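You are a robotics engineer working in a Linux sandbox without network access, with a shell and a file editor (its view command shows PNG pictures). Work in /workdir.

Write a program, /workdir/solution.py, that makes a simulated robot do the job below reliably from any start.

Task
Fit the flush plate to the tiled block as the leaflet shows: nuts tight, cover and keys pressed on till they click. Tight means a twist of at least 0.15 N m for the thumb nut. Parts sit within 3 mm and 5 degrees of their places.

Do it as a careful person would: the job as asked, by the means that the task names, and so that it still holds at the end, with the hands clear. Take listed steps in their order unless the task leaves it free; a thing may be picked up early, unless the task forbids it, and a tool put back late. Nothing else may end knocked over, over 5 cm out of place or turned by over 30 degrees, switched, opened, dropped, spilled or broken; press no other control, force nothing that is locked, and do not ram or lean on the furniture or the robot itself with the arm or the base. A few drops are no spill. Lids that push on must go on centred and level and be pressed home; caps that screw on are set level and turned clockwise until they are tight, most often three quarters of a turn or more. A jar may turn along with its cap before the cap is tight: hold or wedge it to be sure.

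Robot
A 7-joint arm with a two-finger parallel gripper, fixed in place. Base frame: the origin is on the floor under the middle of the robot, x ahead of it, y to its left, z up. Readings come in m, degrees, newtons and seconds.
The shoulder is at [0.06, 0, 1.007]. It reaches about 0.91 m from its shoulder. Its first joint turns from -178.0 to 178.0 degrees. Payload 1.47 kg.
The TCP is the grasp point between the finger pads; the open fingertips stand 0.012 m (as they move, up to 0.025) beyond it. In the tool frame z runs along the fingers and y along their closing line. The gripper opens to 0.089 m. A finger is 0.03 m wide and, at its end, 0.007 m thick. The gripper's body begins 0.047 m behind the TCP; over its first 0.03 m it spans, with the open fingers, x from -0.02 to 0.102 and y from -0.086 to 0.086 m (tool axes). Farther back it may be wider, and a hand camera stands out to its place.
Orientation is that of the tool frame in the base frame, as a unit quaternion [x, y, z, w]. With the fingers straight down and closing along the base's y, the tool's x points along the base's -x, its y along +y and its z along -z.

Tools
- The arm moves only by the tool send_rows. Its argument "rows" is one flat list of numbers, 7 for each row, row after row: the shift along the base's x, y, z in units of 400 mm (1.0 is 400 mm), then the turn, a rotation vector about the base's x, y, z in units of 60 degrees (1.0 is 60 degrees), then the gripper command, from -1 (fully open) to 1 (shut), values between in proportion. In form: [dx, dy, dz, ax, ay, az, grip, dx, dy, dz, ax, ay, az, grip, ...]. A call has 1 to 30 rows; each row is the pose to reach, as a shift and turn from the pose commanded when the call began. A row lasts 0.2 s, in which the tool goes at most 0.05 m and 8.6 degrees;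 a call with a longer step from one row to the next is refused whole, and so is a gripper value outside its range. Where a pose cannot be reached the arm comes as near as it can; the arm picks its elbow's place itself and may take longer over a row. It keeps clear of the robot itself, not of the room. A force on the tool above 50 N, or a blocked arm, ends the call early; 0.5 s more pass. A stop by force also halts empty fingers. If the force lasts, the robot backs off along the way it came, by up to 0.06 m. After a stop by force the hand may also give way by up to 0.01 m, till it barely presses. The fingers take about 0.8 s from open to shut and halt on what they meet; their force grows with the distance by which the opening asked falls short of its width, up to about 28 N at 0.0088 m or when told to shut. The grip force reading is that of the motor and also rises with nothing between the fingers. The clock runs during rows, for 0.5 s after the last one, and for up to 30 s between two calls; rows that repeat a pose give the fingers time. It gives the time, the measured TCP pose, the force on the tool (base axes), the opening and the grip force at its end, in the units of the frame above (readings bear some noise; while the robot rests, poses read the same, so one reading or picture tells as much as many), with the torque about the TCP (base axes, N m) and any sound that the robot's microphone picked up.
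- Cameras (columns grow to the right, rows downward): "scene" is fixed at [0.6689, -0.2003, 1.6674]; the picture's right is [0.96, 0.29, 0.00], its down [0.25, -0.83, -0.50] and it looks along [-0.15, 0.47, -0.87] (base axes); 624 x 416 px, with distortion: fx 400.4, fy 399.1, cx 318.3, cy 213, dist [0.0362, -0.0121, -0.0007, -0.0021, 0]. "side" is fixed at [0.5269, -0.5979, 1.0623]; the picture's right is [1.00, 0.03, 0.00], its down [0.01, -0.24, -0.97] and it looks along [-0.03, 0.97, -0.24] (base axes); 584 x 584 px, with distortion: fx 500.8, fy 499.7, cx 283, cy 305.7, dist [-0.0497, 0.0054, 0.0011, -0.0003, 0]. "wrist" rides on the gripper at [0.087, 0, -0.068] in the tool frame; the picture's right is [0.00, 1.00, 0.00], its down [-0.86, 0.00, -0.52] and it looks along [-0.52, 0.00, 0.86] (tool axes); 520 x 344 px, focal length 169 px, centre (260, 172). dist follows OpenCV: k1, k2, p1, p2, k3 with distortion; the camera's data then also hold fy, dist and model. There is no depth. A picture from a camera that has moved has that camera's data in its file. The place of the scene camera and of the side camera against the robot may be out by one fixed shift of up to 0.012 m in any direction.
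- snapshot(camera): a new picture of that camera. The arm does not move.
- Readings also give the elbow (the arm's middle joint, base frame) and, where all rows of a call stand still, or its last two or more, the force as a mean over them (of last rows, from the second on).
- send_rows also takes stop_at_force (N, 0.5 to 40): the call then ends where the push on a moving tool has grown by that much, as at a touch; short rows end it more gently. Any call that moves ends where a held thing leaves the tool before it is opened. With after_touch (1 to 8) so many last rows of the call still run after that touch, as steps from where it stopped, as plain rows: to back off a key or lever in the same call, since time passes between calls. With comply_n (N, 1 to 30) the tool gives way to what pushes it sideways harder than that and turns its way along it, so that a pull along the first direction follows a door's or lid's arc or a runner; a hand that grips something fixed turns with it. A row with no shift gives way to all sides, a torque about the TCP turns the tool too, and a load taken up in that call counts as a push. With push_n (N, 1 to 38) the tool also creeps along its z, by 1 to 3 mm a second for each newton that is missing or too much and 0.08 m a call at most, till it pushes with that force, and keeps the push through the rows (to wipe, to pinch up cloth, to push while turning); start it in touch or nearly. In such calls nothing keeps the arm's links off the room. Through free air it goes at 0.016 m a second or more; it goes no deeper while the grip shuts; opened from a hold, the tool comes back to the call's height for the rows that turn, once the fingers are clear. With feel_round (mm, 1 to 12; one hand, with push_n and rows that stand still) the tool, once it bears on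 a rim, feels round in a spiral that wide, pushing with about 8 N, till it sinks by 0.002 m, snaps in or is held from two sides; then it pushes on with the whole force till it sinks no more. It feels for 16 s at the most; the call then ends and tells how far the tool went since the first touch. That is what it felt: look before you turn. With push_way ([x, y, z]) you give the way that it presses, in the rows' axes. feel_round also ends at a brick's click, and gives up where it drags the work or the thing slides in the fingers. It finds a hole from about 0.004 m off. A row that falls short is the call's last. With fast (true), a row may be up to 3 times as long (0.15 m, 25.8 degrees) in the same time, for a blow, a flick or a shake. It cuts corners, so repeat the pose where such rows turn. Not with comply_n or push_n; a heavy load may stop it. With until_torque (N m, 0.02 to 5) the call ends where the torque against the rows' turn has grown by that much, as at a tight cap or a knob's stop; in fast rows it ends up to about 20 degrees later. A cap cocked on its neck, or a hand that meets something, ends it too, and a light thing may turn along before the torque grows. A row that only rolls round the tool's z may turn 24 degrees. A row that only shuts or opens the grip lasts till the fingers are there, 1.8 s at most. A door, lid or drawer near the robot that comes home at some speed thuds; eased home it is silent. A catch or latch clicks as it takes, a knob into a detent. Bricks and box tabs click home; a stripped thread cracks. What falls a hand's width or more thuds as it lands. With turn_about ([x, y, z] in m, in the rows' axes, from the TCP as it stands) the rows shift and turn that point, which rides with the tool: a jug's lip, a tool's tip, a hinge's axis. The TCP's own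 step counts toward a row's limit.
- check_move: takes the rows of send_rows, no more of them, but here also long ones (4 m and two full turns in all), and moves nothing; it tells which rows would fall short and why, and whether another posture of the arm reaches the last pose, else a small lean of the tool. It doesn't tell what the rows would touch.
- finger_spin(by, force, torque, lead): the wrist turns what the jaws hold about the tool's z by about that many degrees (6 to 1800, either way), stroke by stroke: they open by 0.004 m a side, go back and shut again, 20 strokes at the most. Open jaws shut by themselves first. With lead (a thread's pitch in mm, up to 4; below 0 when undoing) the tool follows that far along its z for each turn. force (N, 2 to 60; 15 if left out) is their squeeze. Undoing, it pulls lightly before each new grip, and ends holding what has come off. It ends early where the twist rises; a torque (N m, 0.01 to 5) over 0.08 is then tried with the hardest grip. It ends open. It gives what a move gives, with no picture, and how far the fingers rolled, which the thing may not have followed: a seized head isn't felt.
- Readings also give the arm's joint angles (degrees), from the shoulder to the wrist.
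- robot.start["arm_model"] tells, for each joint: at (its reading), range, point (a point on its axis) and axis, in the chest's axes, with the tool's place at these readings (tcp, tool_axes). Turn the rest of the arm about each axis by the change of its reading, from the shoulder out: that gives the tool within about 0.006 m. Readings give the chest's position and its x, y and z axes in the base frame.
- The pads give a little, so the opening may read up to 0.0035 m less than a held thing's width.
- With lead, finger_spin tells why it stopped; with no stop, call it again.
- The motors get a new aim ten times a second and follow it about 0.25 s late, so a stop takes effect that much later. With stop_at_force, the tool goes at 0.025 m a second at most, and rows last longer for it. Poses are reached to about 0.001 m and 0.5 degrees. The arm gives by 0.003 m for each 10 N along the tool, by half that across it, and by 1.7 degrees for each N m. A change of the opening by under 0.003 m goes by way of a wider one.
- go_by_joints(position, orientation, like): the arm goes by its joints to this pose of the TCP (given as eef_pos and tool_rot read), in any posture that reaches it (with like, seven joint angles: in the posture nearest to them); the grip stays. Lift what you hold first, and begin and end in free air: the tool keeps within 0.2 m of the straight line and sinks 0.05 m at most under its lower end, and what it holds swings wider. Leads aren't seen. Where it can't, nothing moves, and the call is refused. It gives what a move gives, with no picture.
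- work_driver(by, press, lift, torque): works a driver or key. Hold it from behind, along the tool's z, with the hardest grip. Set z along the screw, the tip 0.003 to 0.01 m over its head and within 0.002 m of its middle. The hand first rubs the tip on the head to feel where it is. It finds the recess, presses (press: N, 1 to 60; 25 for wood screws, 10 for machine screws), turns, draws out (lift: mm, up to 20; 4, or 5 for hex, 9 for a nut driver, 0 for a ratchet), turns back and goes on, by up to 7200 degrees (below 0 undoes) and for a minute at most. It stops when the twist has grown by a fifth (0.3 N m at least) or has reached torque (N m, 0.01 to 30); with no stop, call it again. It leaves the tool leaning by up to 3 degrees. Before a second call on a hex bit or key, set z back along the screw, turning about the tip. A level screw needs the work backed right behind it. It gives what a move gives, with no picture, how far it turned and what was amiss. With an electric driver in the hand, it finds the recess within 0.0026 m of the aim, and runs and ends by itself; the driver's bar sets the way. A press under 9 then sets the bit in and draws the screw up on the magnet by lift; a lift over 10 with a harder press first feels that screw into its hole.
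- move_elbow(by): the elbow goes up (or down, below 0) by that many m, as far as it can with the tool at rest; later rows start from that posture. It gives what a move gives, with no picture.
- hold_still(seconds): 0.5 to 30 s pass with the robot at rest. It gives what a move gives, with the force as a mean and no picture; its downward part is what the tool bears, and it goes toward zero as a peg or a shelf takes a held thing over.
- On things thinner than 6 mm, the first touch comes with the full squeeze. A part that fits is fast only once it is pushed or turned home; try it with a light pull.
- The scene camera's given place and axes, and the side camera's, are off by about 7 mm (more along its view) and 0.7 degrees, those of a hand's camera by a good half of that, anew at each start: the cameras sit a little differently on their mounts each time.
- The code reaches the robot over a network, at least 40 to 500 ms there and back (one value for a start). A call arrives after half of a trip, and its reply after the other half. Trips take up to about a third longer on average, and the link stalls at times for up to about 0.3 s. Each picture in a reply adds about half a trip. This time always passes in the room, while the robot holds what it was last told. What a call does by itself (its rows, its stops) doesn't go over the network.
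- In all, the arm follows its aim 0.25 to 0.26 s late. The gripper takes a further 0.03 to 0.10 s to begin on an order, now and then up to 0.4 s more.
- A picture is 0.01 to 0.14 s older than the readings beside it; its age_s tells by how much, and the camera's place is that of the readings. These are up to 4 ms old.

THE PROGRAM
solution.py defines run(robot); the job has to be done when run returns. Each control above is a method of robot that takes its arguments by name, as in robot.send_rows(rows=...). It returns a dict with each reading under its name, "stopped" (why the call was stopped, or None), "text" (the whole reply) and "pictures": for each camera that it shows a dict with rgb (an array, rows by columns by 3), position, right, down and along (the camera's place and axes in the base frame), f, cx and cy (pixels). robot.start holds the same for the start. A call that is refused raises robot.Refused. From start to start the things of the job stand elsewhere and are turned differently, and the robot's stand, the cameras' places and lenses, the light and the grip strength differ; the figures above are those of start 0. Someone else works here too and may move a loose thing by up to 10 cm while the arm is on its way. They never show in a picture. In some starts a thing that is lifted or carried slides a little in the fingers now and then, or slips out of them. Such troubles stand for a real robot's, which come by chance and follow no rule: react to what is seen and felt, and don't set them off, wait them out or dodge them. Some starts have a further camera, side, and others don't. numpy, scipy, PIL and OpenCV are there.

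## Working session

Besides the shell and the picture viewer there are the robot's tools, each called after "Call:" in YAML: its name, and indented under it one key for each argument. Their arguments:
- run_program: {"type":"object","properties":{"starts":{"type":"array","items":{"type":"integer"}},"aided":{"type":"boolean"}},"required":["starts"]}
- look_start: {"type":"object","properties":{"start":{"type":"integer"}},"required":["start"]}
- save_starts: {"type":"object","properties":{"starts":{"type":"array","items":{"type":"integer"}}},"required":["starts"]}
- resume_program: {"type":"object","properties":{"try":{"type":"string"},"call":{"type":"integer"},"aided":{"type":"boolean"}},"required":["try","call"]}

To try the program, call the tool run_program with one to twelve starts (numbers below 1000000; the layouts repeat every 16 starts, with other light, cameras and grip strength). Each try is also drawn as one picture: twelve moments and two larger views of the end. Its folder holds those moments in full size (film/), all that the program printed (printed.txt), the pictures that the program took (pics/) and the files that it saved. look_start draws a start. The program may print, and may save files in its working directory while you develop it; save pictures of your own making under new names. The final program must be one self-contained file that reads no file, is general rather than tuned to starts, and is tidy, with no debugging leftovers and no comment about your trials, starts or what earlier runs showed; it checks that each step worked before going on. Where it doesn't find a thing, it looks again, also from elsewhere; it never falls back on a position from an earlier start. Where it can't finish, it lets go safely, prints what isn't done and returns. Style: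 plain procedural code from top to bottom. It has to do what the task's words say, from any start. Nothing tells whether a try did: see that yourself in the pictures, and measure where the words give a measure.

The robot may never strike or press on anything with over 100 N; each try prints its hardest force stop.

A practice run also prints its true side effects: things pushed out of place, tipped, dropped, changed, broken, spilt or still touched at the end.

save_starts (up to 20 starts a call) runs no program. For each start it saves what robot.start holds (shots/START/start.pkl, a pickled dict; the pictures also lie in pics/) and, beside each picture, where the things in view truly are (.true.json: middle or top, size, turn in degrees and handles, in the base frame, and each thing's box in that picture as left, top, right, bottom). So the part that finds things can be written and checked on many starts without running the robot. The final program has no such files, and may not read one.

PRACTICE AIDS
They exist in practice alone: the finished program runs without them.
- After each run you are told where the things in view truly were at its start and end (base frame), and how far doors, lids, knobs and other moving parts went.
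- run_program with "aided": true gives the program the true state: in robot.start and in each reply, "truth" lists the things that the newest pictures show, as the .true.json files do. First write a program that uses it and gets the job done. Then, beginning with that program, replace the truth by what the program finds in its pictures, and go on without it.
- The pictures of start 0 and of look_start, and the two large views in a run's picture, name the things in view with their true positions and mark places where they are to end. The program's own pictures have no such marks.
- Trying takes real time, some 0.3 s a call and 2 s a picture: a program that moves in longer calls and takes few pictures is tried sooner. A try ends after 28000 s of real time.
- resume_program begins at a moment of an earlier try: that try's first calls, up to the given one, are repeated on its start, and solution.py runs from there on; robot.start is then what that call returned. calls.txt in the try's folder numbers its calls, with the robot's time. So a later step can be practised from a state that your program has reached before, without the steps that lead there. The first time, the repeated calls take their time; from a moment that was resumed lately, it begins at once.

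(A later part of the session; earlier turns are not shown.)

```bash
cd /workdir/dev; cat p6_parts.py
```

```text
def poses_of(kind):
    return [thing["pose"] for thing in state["things"] if thing["kind"] == kind and thing["pose"] is not None]


def floor_at(position, kind):
    """The height of what a thing of this kind lies on at this place."""
    larger = list(HEIGHTS)[:min(list(HEIGHTS).index(kind), 5)]
    supports = [(state["block"], "block")][:len(larger)] + [(T, other) for other in larger for T in poses_of(other)]
    tops = [state["table"]]
    for T, other in supports:
        x, y, _ = apply(inv(T), position)
        tops += [T[2, 3] + top for x0, x1, y0, y1, _, top in BOXES[other]
                 if x0 < x < x1 and y0 < y < y1 and min(x1 - x0, y1 - y0) > 21]
    return max(tops)


def looks_like(view, kind, T):
    """Whether the colours at this pose are those of that kind of thing."""
    def colour(points):
        return colour_at(view, T, points[:, :3]) / state["grey"]

    if overturned(kind, T) and (kind != "nut" or lean(T) < 135):
        top = colour(apply(upper_face(kind, T)[0], ring(0, 0, 0, 3, 0)[:, :3]))
        return top.max() < min(1.11 * top.min(), 1.1) if kind == "nut" else 1.3 < top.max() < 1.35 * top.min()
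    if kind == "nut":
        top, around = colour(ring(0, 0, -11 * (lean(T) > 90), 7.5, 0)), colour(ring(0, 0, -5, 21, 0))
        return top.max() < 1.35 * top.min() and top.mean() < 1.6 and abs(around - top).max() > 0.12
    if kind == "rocker" or kind.endswith("key"):
        y = -10.5 if kind == "rocker" else 0
        body, dot = colour(line((0, 14, 0), (0, 28, 0), 0)), colour(ring(0, y, 0, 2, 0))
        marked = dot.mean() < 0.9 * body.mean() if kind == "rocker" else dot.max() < min(1.2 * dot.min(), 0.8 * body.mean())
        return marked and body.max() < 1.35 * body.min() and body.mean() > 1.1
    if kind == "holder":
        top = colour(rectangle(-12, 12, -6, 6, 0, 0))
        return top[0] > 1.12 * top[2]
    return True


def search_part(view, outline, plane, reach, turn, count):
    """Searches for an outline within reach of a plane's origin and up to that turn either way."""
    size = np.linalg.norm(outline[:, :2], axis=1).max()
    step = max(1.5, reach / 140, size / 45)
    angles = np.arange(-turn, turn, min(10, 150 * step / size))
    return search_outline(view, outline, plane, (reach + size,) * 2, step, angles, count)


def spot(view, kind, middle, reach, floor):
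    """Things of this kind that lie flat within reach of middle in the view, each with its merit."""
    if kind.endswith("rod"):
        return spot_rods([view], kind, middle, reach)
    found, eye = [], view["camera"][:3, 3]
    for score, T in search_part(tinted(view, kind), OUTLINES[kind], pose(*middle[:2], floor + HEIGHTS[kind]), reach, SYMMETRY[kind] / 2, 4):
        if score < 0.4:
            break
        T[:3, 3] += (T[:3, 3] - eye) * (floor_at(T[:3, 3], kind) + HEIGHTS[kind] - T[2, 3]) / (T[2, 3] - eye[2])
        fits = [fit_thing([view], kind, start, (4, 4, 0.3, 0, 0, 0 if kind == "nut" else 6), axes=pose(*T[:3, 3]))
                for start in ([T, T @ pose(yaw=180)] if kind in ("cover", "rocker") else [T])]
        T, quality = max(fits, key=lambda fit: fit[1])
        if score + quality > 1.3 and looks_like(view, kind, T):
            found.append(((score + quality) / 2, T))
    return found


def rod_guesses(eye, point, kind):
    """The ways in which a rod that is seen toward a point may hang in a hole, stand on its head, lie or lean."""
    def on_ray(z):
        return eye + (point - eye) * (z - eye[2]) / (point[2] - eye[2])

    def beside_ray(place):
        return np.linalg.norm(on_ray(place[2]) - place)

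    if min(beside_ray(apply(state["block"], (x, -85, 0))) for x in (-26, 26)) < 4:
        return []
    holes = [P @ pose(side * x, 0, 7, roll=-90) for other, x in HOLES.items() for P in poses_of(other) for side in (-1, 1)]
    holes = [T for T in holes if beside_ray(T[:3, 3]) < 8]
    floors = {round(floor_at(on_ray(z + 7) + (x, y, 0), kind), 1) for z in state["table"] + np.arange(0, 80, 5)
              for x, y in ((0, 0), (12, 0), (-12, 0), (0, 12), (0, -12))}
    ways = [(yaw, slope) for yaw in range(0, 360, 12) for slope in (0, 20)] + [(0, 90)] * (not holes)
    guesses = [pose(*on_ray(floor + 7 + 8 * np.sin(np.radians(slope))), yaw, 0, slope) @ pose(y=-8)
               for floor in floors for yaw, slope in ways]
    return holes + [T for T in guesses if any(abs(floor_at(apply(T, (x, 0, 0)), kind) + 7 - T[2, 3]) < 1 for x in (0, -6, 6))]


def spot_rods(views, kind, middle, reach):
    """Like spot, for the rods: they are known by their colour, however they lie or stand."""
    def merit(T, quality):
        return quality - abs(T[2, 1]) / 12 / len(views)

    plane = pose(*middle[:2], state["table"] + 15)
    flat, points, seen = flatten(tinted(views[0], kind), plane, (reach + 30,) * 2, 1.5)
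    count, patches = cv2.connectedComponents(((flat[..., 0] > 20) & seen).astype(np.uint8))
    found = []
    for patch in (points[patches == number] for number in range(1, count)):
        place = apply(plane, patch.mean(0))
        x, y, _ = apply(inv(state["block"]), place)
        if 40 < len(patch) < 900 and (abs(x) > 250 or y < 165):
            guesses = sorted(rod_guesses(views[0]["camera"][:3, 3], place, kind),
                             key=lambda T: -merit(T, np.mean([overlap(view, kind, T) for view in views])))
            slack = (4, 4, 0.3, 3, 1, 10) if len(views) == 1 else (4, 4, 2, 10, 4, 10)
            fits = [fit_thing(views, kind, T, slack, axes=pose(*T[:3, 3], heading(T[:, 0]))) for T in guesses[:4]]
            found += [(merit(T, quality), T) for T, quality in fits if quality > 0.75]
    return found


def resting(kind, T, boxes):
    """The pose in which a thing comes to rest on the boxes if it is let down at the level pose T."""
    under = np.vstack([box_points((x0 + 2, x1 - 2, y0 + 2, y1 - 2, z0, z0), 5) for x0, x1, y0, y1, z0, _ in BOXES[kind]])
    frames, low, high = boxes
    foot = np.einsum("bij,nj->nbi", frames[:, :3, :2], apply(T, under)[:, :2]) + frames[:, :3, 3]
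    ends = (np.array([low, high])[:, None] - foot) / (frames[:, :3, 2] + 1e-9)
    bottom, top = ends.min(0).max(2), ends.max(0).min(2)
    needed = np.where(bottom < top, top, 0).max(1) - under[:, 2]
    z, *slopes = linprog([1, 0, 0], -np.c_[np.ones(len(under)), under[:, :2]], -needed, bounds=[(0, None)] + [(-0.6, 0.6)] * 2).x
    return pose(*T[:2, 3], z, heading(T[:, 0]), *(np.degrees(np.arctan(slopes)) * (-1, 1)))


def can_lie(kind, T, boxes):
    """Whether a thing at T would neither float nor be sunk into the boxes."""
    points = apply(T, surface(kind))
    return kind in LARGE or clearance(points + (0, 0, 5), boxes) > -4 and clearance(points - (0, 0, 5), boxes) < 1


def spot_fallen(views, thing, middle):
    """Like spot, for a thing that may have come down on others, aslant or overturned."""
    kind, boxes = thing["kind"], obstacles(thing)
    if kind.endswith("rod"):
        return spot_rods(views, kind, middle, 220)
    view, spacing, found = tinted(views[0], kind), 25 if kind in LARGE else 15, []
    rests = [resting(kind, pose(middle[0] + x, middle[1] + y, 0, yaw), boxes) for yaw in range(0, SYMMETRY[kind], 30)
             for x, y in itertools.product(range(-100, 101, spacing), repeat=2)]
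    rests = [T for T in rests if T[2, 3] < state["table"] + 100]
    levels = {6 * round(T[2, 3] / 6) - HEIGHTS[kind] for T in rests if lean(T) < 5}
    for lie in [(0, 0)] + LIES.get(kind, []):
        face, outline, height = upper_face(kind, pose(0, 0, 0, 0, *lie))
        turn = 90 if any(lie) else SYMMETRY[kind] / 2
        guesses = [one for level in levels for one in search_part(view, outline, pose(*middle[:2], level + height), 130, turn, 8)
                   if can_lie(kind, one[1] @ inv(face), boxes)]
        if height == HEIGHTS[kind]:
            guesses += [one for T in rests if lean(T) >= 5 for one in search_part(view, outline, T, spacing / 2 + 5, min(16, turn), 1)]
        guesses = (top for _, top in sorted(guesses, key=lambda guess: -guess[0]) if not is_another(thing, top @ inv(face)))
        for top in itertools.islice(guesses, 24):
            T, quality = fit_thing(views, kind, top @ inv(face), (4, 4, 6, 6, 6, 4), (6, 4, 3, 2, 1.5, 1.5), top)
            trace("fallen?", lie, T, quality, looks_like(views[0], kind, T), can_lie(kind, T, boxes))
            if quality > 0.6 and looks_like(views[0], kind, T):
                if not overturned(kind, T):
                    found.append((quality, T))
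                elif quality > (0.75 if kind == "nut" else 0.88) and can_lie(kind, T, boxes):
                    found.append((quality - 0.15, T))
    return found


def spot_boards(views):
    """The places where green felt fills a board's outline, each with its merit."""
    plane = state["block"] @ pose(z=BOARD_HEIGHT - BLOCK_HEIGHT)
    flats, points, seen = map(np.array, zip(*[flatten(tinted(view, "board"), plane, (640, 360), 4) for view in views]))
    green = ((flats[..., 0] > 35) & seen).sum(0) / np.maximum(seen.sum(0), 1)
    offsets = 4 * (np.arange(-56, 57) + 1j * np.arange(-56, 57)[:, None])
    scores = {}
    for angle in range(0, 180, 2):
        local = offsets * np.exp(-1j * np.radians(angle))
        outside = np.maximum(abs(local.real) - 128, abs(local.imag) - 135.5)
        scores[angle] = correlate(green, (outside < 0) - 3.0 * (abs(outside - 13) < 11)) / (outside < 0).sum()
    fits = [fit_thing(views, "board", shifted(T, z=HEIGHTS["board"] - BOARD_HEIGHT), (3, 3, 0.1, 0, 0, 2))
            for score, T in best_poses(scores, plane, points[0], 2, 220) if score > 0.3]
    return [(quality, T) for T, quality in fits if quality > 0.4]


def is_another(thing, T):
    """Whether most of the thing at T would be where its twin or a small part is known to be."""
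    points = apply(T, surface(thing["kind"]))
    for other in state["things"]:
        twin = other["kind"] == thing["kind"]
        if other is not thing and other["pose"] is not None and (twin or other["kind"] in LIES):
            box, local = np.array(BOXES[other["kind"]][0]), apply(inv(other["pose"]), points)
            if ((local > box[::2] - 3) & (local < box[1::2] + (3, 3, 25 if twin else 3))).all(1).mean() > 0.5:
                return True
    return False


def assign(things, found):
    """Gives each of the things one of the poses found, the best first."""
    for thing in things:
        thing["pose"] = None
    for thing in things:
        thing["pose"] = next((T for _, T in sorted(found, key=lambda one: -one[0]) if not is_another(thing, T)), None)


def look_down(place, height):
    """A picture from that height over the table, with the hand empty."""
    T = pose_over(np.r_[place[:2], state["table"]], height)
    state["grip"] = FULL_OPENING
    if gap(state["aim"], T)[0] > 15:
        travel(T)
    return snapshot()


def spot_all(views, middles):
    """Finds all loose things in the views, the larger first. Boards and holder are then settled."""
    for kind in HEIGHTS:
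        things = [thing for thing in state["things"] if thing["kind"] == kind and not thing["settled"]]
        if things:
            assign(things, spot_boards(views) if kind == "board" else
                   [one for view, middle in zip(views, middles) for one in spot(view, kind, middle, 280, state["table"] + 3)])
        for thing in things:
            thing["settled"] = kind not in SEATS and thing["pose"] is not None


def survey():
    """Looks down on the table from place to place till all that is loose is found."""
    views, middles = [], []
    for places in SURVEYS:
        for x, y in places:
            middles.append(apply(state["block"], (x, y, -BLOCK_HEIGHT)))
            views.append(look_down(middles[-1], 280))
        spot_all(views, middles)
        if all(thing["pose"] is not None for thing in state["things"]):
            return


def follow_others(view, thing):
    """Notes it where the view shows that other loose things have been pushed a little."""
    for other in state["things"]:
        kind, before = other["kind"], other["pose"]
        if other is not thing and before is not None and not (other["settled"] and kind in SEATS):
            if fit_thing([view], kind, before, (0.5,) * 6, (1.5, 1.5))[1] < 0.4:
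                T, quality = fit_thing([view], kind, before, (6, 6, 0.1, 0, 0, 4), (10, 6, 4, 3, 2, 1.5), pose(*before[:3, 3]))
                if quality > 0.75 and not is_another(other, T):
                    other["pose"] = T
                    trace("followed", kind, T, gap(T, before)[0])


def find_near(thing):
    """Looks down on where the thing should be and follows it if it is off; gives the view, or None."""
    kind = thing["kind"]
    for _ in range(3):
        before = thing["pose"]
        if before is None:
            return None
        middle = before[:3, 3]
        view = look_down(middle, 225)
        follow_others(view, thing)
        found = spot(view, kind, middle, 130, floor_at(middle, kind))
        if kind == "nut" and lean(before) > 135:
            found = [(merit, T @ NUT_FLIP) for merit, T in found]
        if overturned(kind, before):
            T, quality = fit_thing([view], kind, before, (3, 3, 0.3, 1, 1, 6), (6, 4, 3, 2, 1.5, 1.5), pose(*middle))
        else:
            T, quality = fit_thing([view], kind, before, (1, 1, 0.3, 0.3, 0.3, 1), (2, 1.5, 1.5))
        if quality > 0.6 and looks_like(view, kind, T):
            found.append((quality + (0 if overturned(kind, T) else 0.1), T))
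        assign([thing], [(merit - gap(T, before)[0] / 400, T) for merit, T in found])
        trace("locate", kind, thing["pose"], len(found), quality)
        if thing["pose"] is not None and gap(thing["pose"], before)[0] < 40:
            return view
    return None


def find_fallen(thing, place):
    """Looks at a place from above and aslant for the thing, however it lies; gives a view, or None."""
    views = [look_down(place, 270)]
    T = camera_on(np.r_[place[:2], state["table"] + 25], 260, azimuth(place) + 50, 0)
    if posture_for(T) is not None:
        travel(T)
    views.append(snapshot())
    assign([thing], spot_fallen(views, thing, place))
    trace("fallen", thing["pose"]); truth(thing["kind"])
    return find_near(thing)


def locate(thing):
    """Finds the thing: where it should be, or along the way that it was carried if it fell; else anywhere."""
    places = thing.pop("way", [])
    view = None
    if not places and thing["pose"] is not None:
        places = [thing["pose"][:3, 3]]
        view = find_near(thing)
    for place in places:
        view = view or find_fallen(thing, place)
    if view is None:
        survey()
        view = find_near(thing) or find_fallen(thing, state["block"][:3, 3])
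    if view is None:
        thing["way"] = places
        raise Trouble("the %s was not found" % thing["kind"])
    return view


def share_in_sight(T, thing, view=None):
    """How much of the thing the wrist camera can see with the tool at T; given a view, past the fingers too."""
    points = apply(thing["pose"], surface(thing["kind"]))
    clear = in_sight((T @ MOUNT)[:3, 3], points, thing["kind"])
    return (clear & visible(view, project(view, points)) if view else clear).mean()


def look_across(thing):
    """A slanting picture of a rod from its side, which tells its height and its slope."""
    middle = apply(thing["pose"], (0, 10, 0))
    options = []
    for yaw, pitch in itertools.product(range(-120, 121, 15), (0, 12)):
        T = camera_on(middle, 185, azimuth(middle) + yaw, pitch)
        if posture_for(T) is not None:
            across = np.linalg.norm(np.cross(T[:3, 1], thing["pose"][:3, 0]))
            options.append((share_in_sight(T, thing) ** 2 * (0.5 + across) - abs(yaw) / 500 - pitch / 60, T))
    if options:
        travel(max(options, key=lambda option: option[0])[1])
    return snapshot()


def recheck_block():
    """Measures the block again and, if it has moved, moves the fitted parts' poses with it."""
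    before = state["block"]
    T, quality = fit_thing([look_down(before[:3, 3], 300)], "block", before, (5, 5, 0.1, 0, 0, 3), (6, 4, 3, 2, 1.5, 1.5))
    trace("block again", T, quality)
    if quality < 0.5:
        T = find_block()[0]
    distance, angle = gap(T, before)
    if distance > 1.5 or angle > 1:
        state["block"] = pose(*T[:2, 3], before[2, 3], heading(T[:, 0]))
        for thing in state["things"]:
            if thing["settled"] and thing["kind"] in SEATS:
                thing["pose"] = state["block"] @ inv(before) @ thing["pose"]
```

```bash
cd /workdir/dev; cat p7_plan.py
```

```text
# ---------------------------------------------------------------- planning a grip

TIGHT = 25.0  # the cost of a grip at which the hand may brush what lies beside the part


@functools.cache
def hand_points(opening):
    """Points on the fingers, the gripper's body, the camera and the wrist, in the tool's frame."""
    tip = finger_length(opening)
    profile = ((0, 7), (5, 7.7), (10, 8.3), (16, 9), (23, 10), (31, 11), (39, 12), (46, 19), (53, 26), (60, 33))
    fingers = [(x, side * (opening / 2 + y), tip - s) for side in (-1, 1) for x in range(-15, 16, 5)
               for s, outer in profile for y in (0, outer)]
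    span = opening / 2 + 42
    boxes = [(-25, 27, -span, span, -77, -45), (-38, 38, -55, 55, -150, -70), (-57, 0, -35, 35, -123, -83),
             (27, 76, -50, 50, -100, -58), (76, 112, -50, 50, -110, -74), (-48, 48, -48, 48, -300, -150)]
    return np.vstack([fingers] + [box_points(box, 25) for box in boxes])


def obstacles(but=None):
    """All known boxes in the room: their frames' inverses, their low and their high corners."""
    block = state["block"]
    placed = [(block, box) for box in BOXES["block"] + [(-900, 900, -400, 500, -90, -BLOCK_HEIGHT)]]
    placed.append((block @ pose(0, 165, -BLOCK_HEIGHT, roll=-20), (-230, 250, 0, 200, -50, 285)))
    placed += [(thing["pose"], box) for thing in state["things"] if thing is not but and thing["pose"] is not None
               for box in BOXES[thing["kind"]]]
    corners = np.array([box for _, box in placed], float)
    return np.array([inv(T) for T, _ in placed]), corners[:, ::2], corners[:, 1::2]


def clearance(points, boxes):
    """The least distance of the points from the boxes. Room above a box counts four times."""
    frames, low, high = boxes
    local = np.einsum("bij,nj->nbi", frames[:, :3, :3], points[points[:, 2] < state["table"] + 290], optimize=True)
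    outside = np.maximum(low - frames[:, :3, 3] - local, local + frames[:, :3, 3] - high)
    outside *= np.where(abs(frames[:, :3, 2]) > 0.9, 4, 1)
    return (np.linalg.norm(np.maximum(outside, 0), axis=2) + np.minimum(outside.max(2), 0)).min(initial=99)


def grip_at(x, y, z, low, yaw, pitch, width, cost=0.0):
    """A grip in the part's frame: the pads centre on (x, y, z), and reach down to the height low."""
    p, depth = np.radians(abs(pitch)), z - low
    back = depth * np.tan(p)
    ahead = min(depth / max(np.tan(p), 1e-6), 30 / np.cos(p) - back)
    side = 1 if pitch >= 0 else -1
    corner = apply(pose(x, y, low, yaw), (-side * (ahead - back) / 2, 0, 0))
    T = hand((0, 0, 0), yaw, pitch)
    return {"pose": shifted(T, *(corner - apply(T, (-15 * side, 0, finger_length(width))))), "width": width,
            "cost": cost + abs(pitch) / 8}


@functools.cache
def fitting_grips(kind):
    """The ways to hold a part so that it can be fitted."""
    pitches = (0, 10, -10, 18, -18)
    if kind == "rocker":
        return [grip_at(0, y, z, low, yaw, pitch, 16, abs(y + 9) / 10 + z / 1.5 + 3.4) for yaw in (90, -90) for pitch in pitches
                for y in (-9, -13) for z, low in ((-5, -13), (-1, -6))]
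    if kind == "guide plate":
        return [grip_at(0, 0, 8, 1.6, yaw, pitch, 10) for yaw in (90, -90) for pitch in pitches]
    if kind == "frame":
        return [grip_at(0, y, 8, 1.6, yaw, pitch, 12) for y in (-49, 49) for yaw in (0, 180) for pitch in pitches]
    if kind == "cover":
        return [grip_at(3.1, 0, -4, -9, yaw, pitch, 11.8) for yaw in (90, -90) for pitch in pitches]
    if kind == "nut":
        return [grip_at(0, 0, -3, -9, yaw, 0, 24) for yaw in range(0, 360, 15)]
    if kind.endswith("key"):
        across = 51 if kind == "large key" else 37
        return [grip_at(0, 0, -2, -6, yaw, 0, 64 if yaw % 180 == 0 else across, 1) for yaw in (0, 90, 180, -90)]
    lying = [grip_at(0, -5 if pitch > -20 else 0, 0, -5.5, -90, pitch, 14, abs(pitch + 18) / 4) for pitch in (-12, -18, -24, -30)]
    hanging = [grip_at(0, 0, 3, -3, yaw, 0, 14) for yaw in range(0, 360, 45)]
    return lying + [dict(grip, pose=pose(roll=90) @ grip["pose"]) for grip in hanging]


def pinch(x, y, z):
    """For points in tool axes about the fingertips: their middle and width between the pads, and how unsafe that hold is."""
    inner, outer = (abs(x) < 12.5) & (z < -2.6), (abs(x) < 16.5) & (z < 0.3)
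    low, high = y[inner].min(), y[inner].max()
    width = np.ptp(y[outer])
    sides = [np.c_[x, z][inner & near] for near in (y < low + 0.4, y > high - 0.4)]
    first, last = np.max([side.min(0) for side in sides], 0), np.min([side.max(0) for side in sides], 0)
    wedge, skew = width - (high - low), np.linalg.norm(np.maximum(first - last, 0)) / width
    return (y[outer].min() + y[outer].max()) / 2, width, 5 * wedge + 14 * skew + ((first[0] + last[0]) / 12) ** 2


def moving_grips(thing, leans, depths):
    """The ways to get hold of a small part as it lies, with the hand at these pitches and rolls."""
    T = thing["pose"]
    points, grips = surface(thing["kind"]) @ T[:3, :3].T, []
    along = heading((T @ upper_face(thing["kind"], T)[0] if overturned(thing["kind"], T) else T)[:, 0])
    yaws = np.r_[along + np.arange(0, 360, 15), heading(state["block"][:, 0]) + np.arange(0, 360, 90)]
    for yaw, (pitch, roll) in itertools.product(yaws, leans):
        axes = hand(T[:3, 3], yaw, pitch, roll)
        x, y, z = (points @ axes[:3, :3]).T
        for aside, depth in itertools.product(np.arange(x.min() - 8, x.max() + 9, 3), depths):
            tip = z[abs(x - aside) < 12.5].min() + depth
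            middle, width, risk = pinch(x - aside, y, z - tip)
            if 5 < width < 76 and risk < 24:
                grips.append({"pose": inv(T) @ axes @ pose(aside, middle, tip - finger_length(width)), "width": round(width),
                              "cost": risk + 30 / depth + width / 9 + abs(pitch) / 8 + abs(roll) / 2.5 + abs(aside) / 12})
    return grips


def fingers_down(T):
    _, pitch, roll = hand_angles(T)
    return -40 < pitch < 80 and abs(roll) < 40


def posture_cost(T, width, gaps, boxes):
    """How awkward it is to have the hand at T, and the best of these gaps between pad and part."""
    turned = abs(wrap(hand_angles(T)[0] - azimuth(T[:3, 3])))
    costs = [(np.inf, 0)]
    for spare in gaps if turned < 160 and stretch(T) < LONGEST_STRETCH and fingers_down(T) else ():
        room = clearance(apply(T, hand_points(width + 2 * spare)), boxes)
        if room < -1:
            break
        costs.append(((12 / min(room, 6) if room > 1 else TIGHT + 15 * (1 - room)) + 6 / spare + (turned / 90) ** 2, spare))
    return min(costs)


def usable(thing, start, grips):
    """The best of the grips for which the hand has room and reach. Those like a failed one cost more."""
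    def cost(grip):
        gaps = [gap(grip["pose"], failed) for failed in thing["failed"]]
        return grip["cost"] + 8 * sum(distance < 8 and angle < 20 for distance, angle in gaps)

    boxes, found, roomy = obstacles(thing), [], 0
    for grip in sorted(grips, key=cost):
        T = start @ grip["pose"]
        there, spare = posture_cost(T, grip["width"], (2.5, 4, 6), boxes)
        if there < np.inf and posture_for(T) is not None:
            found.append(dict(grip, cost=cost(grip) + there, spare=spare))
            roomy += there < TIGHT
            if roomy == 60:
                break
    return sorted(found, key=lambda grip: grip["cost"])[:60]


def plan_move(thing, grips, goals):
    """The best of the grips together with a goal that the thing can be brought to, or None."""
    boxes = obstacles(thing)
    options = [dict(grip, goal=goal, cost=grip["cost"] + extra + posture_cost(goal @ grip["pose"], grip["width"], (2,), boxes)[0])
               for grip in grips for goal, extra in goals]
    for option in sorted(options, key=lambda option: option["cost"]):
        if option["cost"] < np.inf and posture_for(option["goal"] @ option["pose"]) is not None:
            return option
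    return None


def plan_fitting(thing, start, goals):
    return plan_move(thing, usable(thing, start, fitting_grips(thing["kind"])), goals)


def free_spots(thing):
    """Free places on the boards where the thing can be set down, the roomiest first."""
    spots = []
    for board in poses_of("board"):
        for x, y in itertools.product(range(-90, 91, 20), range(-100, 101, 20)):
            place = apply(board, (x, y, 0))
            reach = np.linalg.norm(place[:2] - SHOULDER[:2])
            if 330 < reach < 640:
                room = min(free_radius(place, thing), 90)
                spots.append((abs(reach - 470) / 15 + np.linalg.norm(place - state["block"][:3, 3]) / 40 - room, place))
    return [place for _, place in sorted(spots, key=lambda spot: spot[0])]


def free_radius(place, but):
    """How far it is from a place to the nearest thing that stands up from the boards."""
    others = [(state["block"], "block")] + [(thing["pose"], thing["kind"]) for thing in state["things"]
                                            if thing is not but and thing["pose"] is not None and thing["kind"] != "board"]
    return min(np.linalg.norm(np.maximum(0, np.maximum(box[:4:2] - local, local - box[1:4:2])))
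               for T, kind in others for local in [apply(inv(T), place)[:2]] for box in np.array(BOXES[kind]))


def laid_at(place, kind, T, extra=np.zeros((0, 3))):
    """The pose of a thing that is turned like T and lies on a board at place, with extra points above it too."""
    low = (np.vstack([surface(kind), extra]) @ T[2, :3]).min()
    return shifted(T, *(np.r_[place[:2], state["table"] + BOARD_HEIGHT - low] - T[:3, 3]))


def any_grips(thing):
    """The usable grips by which the thing can be moved as it lies."""
    leans = ((0, 0), (18, 0), (-18, 0), (36, 0), (0, 7), (0, -7), (0, 15), (0, -15))
    kind = thing["kind"]
    return usable(thing, thing["pose"], fitting_grips(kind) if kind in LARGE else moving_grips(thing, leans, (3.5, 4.5, 5.5, 7, 11)))


def plan_staging(thing, tilt, onward):
    """A move that leaves the thing so tilted on a free spot, or None; onward gives the cost of going on from a pose."""
    grips = any_grips(thing)
    for place in free_spots(thing)[:40:8] if grips else ():
        stops = [pose(yaw=yaw) @ tilt for yaw in azimuth(place) + np.arange(0, 360, 45)]
        stops = [(shifted(T, z=2), onward(T)) for T in (laid_at(place, thing["kind"], T) for T in stops)]
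        plan = plan_move(thing, grips, [stop for stop in stops if stop[1] < np.inf])
        if plan:
            return plan
    return None


def plan_turning(thing):
    """A move that turns an overturned thing a quarter turn toward upright, or else makes room for that; or None."""
    kind, T = thing["kind"], thing["pose"]
    leans = ((-30, 0), (-30, 7), (-30, -7), (-22, 0), (0, 0))
    grips = []
    for grip in moving_grips(thing, leans, (5.5, 8, 11, 14, 17, 20)):
        for lie in [pose(pitch=90), pose(pitch=-90)] if lean(T) > 135 else [pose()]:
            if fingers_down(lie @ grip["pose"]) and abs(hand_angles(lie @ grip["pose"])[2]) < 5:
                end = laid_at((0, 0), kind, lie, apply(grip["pose"], hand_points(grip["width"])))
                drop = end[2, 3] - laid_at((0, 0), kind, lie)[2, 3]
                grips += [dict(grip, end=shifted(end, z=1.5), cost=grip["cost"] + drop)] * int(drop < 9)
    here = usable(thing, T, grips)[:12]
    for place in free_spots(thing)[:40:8]:
        turns = [pose(*place[:2], 0, yaw) for yaw in azimuth(place) + np.arange(0, 360, 30)]
        plans = [plan_move(thing, [grip], [(turn @ grip["end"], 0) for turn in turns]) for grip in here]
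        if any(plans):
            return min(filter(None, plans), key=lambda plan: plan["cost"])
    grips = sorted(grips, key=lambda grip: grip["cost"])[:60]
    return plan_staging(thing, T, lambda stop: min([grip["cost"] for grip in usable(thing, stop, grips)], default=np.inf))


def choose_plan(thing, goals):
    """A plan to fit the thing at once or, where that is too awkward, to move it to a free spot first."""
    def onward(stop):
        plan = plan_fitting(thing, laid_at(stop[:3, 3], kind, pose(yaw=heading(stop[:, 0]))), goals)
        return plan["cost"] if plan and plan["cost"] < cost - 10 else np.inf

    kind, T = thing["kind"], thing["pose"]
    direct, staging = plan_fitting(thing, T, goals), None
    cost = direct["cost"] if direct else np.inf
    if cost > TIGHT + 8 and overturned(kind, T):
        staging = plan_turning(thing)
    elif cost > TIGHT + 8:
        slopes = Rotation.from_matrix(T[:3, :3]).as_euler("ZYX", degrees=True)[1:]
        staging = plan_staging(thing, pose(0, 0, 0, 0, *np.clip(slopes, -30, 30)), onward)
    if staging and staging["cost"] < cost + 20:
        return dict(staging, final=False)
    if direct:
        return dict(direct, final=True)
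    raise Trouble("there is no way to grip the %s" % kind)


def lowest(T):
    """The height of the empty hand's lowest point with the tool at T."""
    return apply(T, hand_points(round(state["opening"])))[:, 2].min()


def carrying_heights(steps):
    """For each tool pose, the tool's height at which hand and held thing just clear all that is near."""
    held, seat = state["held"]
    block = state["block"]
    placed = [(block, "block")] + [(thing["pose"], thing["kind"]) for thing in state["things"]
                                   if thing is not held and thing["pose"] is not None]
    corners = np.array([apply(inv(block) @ T, box_points(box, 999)) for T, kind in placed for box in BOXES[kind]])
    low, high = corners.min(1), corners.max(1)
    load, heights = np.vstack([hand_points(round(state["opening"])), apply(seat, surface(held["kind"]))]), []
    for T in steps:
        points = apply(inv(block) @ T, load)
        near = ((points[:, None, :2] > low[:, :2] - 18) & (points[:, None, :2] < high[:, :2] + 18)).all(2)
        heights.append(T[2, 3] + 12 + (np.where(near, high[:, 2], -BLOCK_HEIGHT).max(1) - points[:, 2]).max())
    return maximum_filter1d(heights, 3)


def strained():
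    """Whether the elbow or the wrist has strayed far from its middle."""
    joints = state["reply"]["joint angles"]
    return abs(joints[2]) > 35 or abs(joints[4]) > 55 or abs(joints[6]) > 150


def safe_level():
    """A height that is clear of everything on the table."""
    tops = [apply(thing["pose"], box_points(box, 300))[:, 2].max()
            for thing in state["things"] if thing["settled"] for box in BOXES[thing["kind"]]]
    return 16 + max([state["block"][2, 3] + 13] + tops)


def pass_over(T, within=12.0):
    """Goes up to the safe level, across, and down to T."""
    def raised(step):
        return within_reach(shifted(step, z=max(0, level - lowest(step))))

    here, level = state["aim"], safe_level()
    up, over = raised(here), raised(T)
    across = [raised(step) for step in path_through([over], 42, start=up)]
    go(*[up][:int(gap(up, here)[0] > 1)], *across, *[T][:int(gap(over, T)[0] > 1)], within=within)


def carry(T, within=12.0):
    """Brings the held thing to T gently and low over the table, so that it would not fall far."""
    here = state["aim"]
    base = min(here[2, 3], T[2, 3])
    first, last = (shifted(end, z=base - end[2, 3]) for end in (here, T))
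    steps = [first] + [within_reach(step) for step in path_through([last], 22, start=first)] + [last]
    heights = np.maximum(carrying_heights(steps), base)
    heights[:2] = np.maximum(heights[:2], here[2, 3])
    heights[-2:] = np.maximum(heights[-2:], T[2, 3])
    path = [shifted(step, z=height - base) for step, height in zip(steps, heights)] + [T]
    go(*[step for before, step in zip([here] + path, path) if step is T or max(gap(before, step)) > 0.5], within=within, stride=30)


def unwind():
    """Lifts the empty hand and brings the arm back into its easiest posture."""
    here, level = state["aim"], safe_level()
    go(shifted(here, z=max(1, level + 60 - lowest(here))))
    outward = unit(here[:2, 3] - SHOULDER[:2])
    reach = np.clip(np.linalg.norm(here[:2, 3] - SHOULDER[:2]), 380, 580)
    go_upright(hand((*SHOULDER[:2] + reach * outward, level + 100), heading(outward)))


def travel(T, within=12.0):
    """Goes to T over the things on the table. The hand tips onto its side only on the spot."""
    if np.linalg.norm(T[:2, 3] - state["aim"][:2, 3]) < 8 and gap(state["aim"], T)[1] < 10:
        return go(T, within=within)
    move = carry if state["held"] else pass_over
    tipped = [P for P in (state["aim"], T) if hand_angles(P)[1] > 50]
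    if len(tipped) == 1:
        move(hand(tipped[0][:3, 3] + (0, 0, 10 if state["held"] else 30), hand_angles(tipped[0])[0]))
    if strained() and not state["held"]:
        unwind()
    move(T, within)
```

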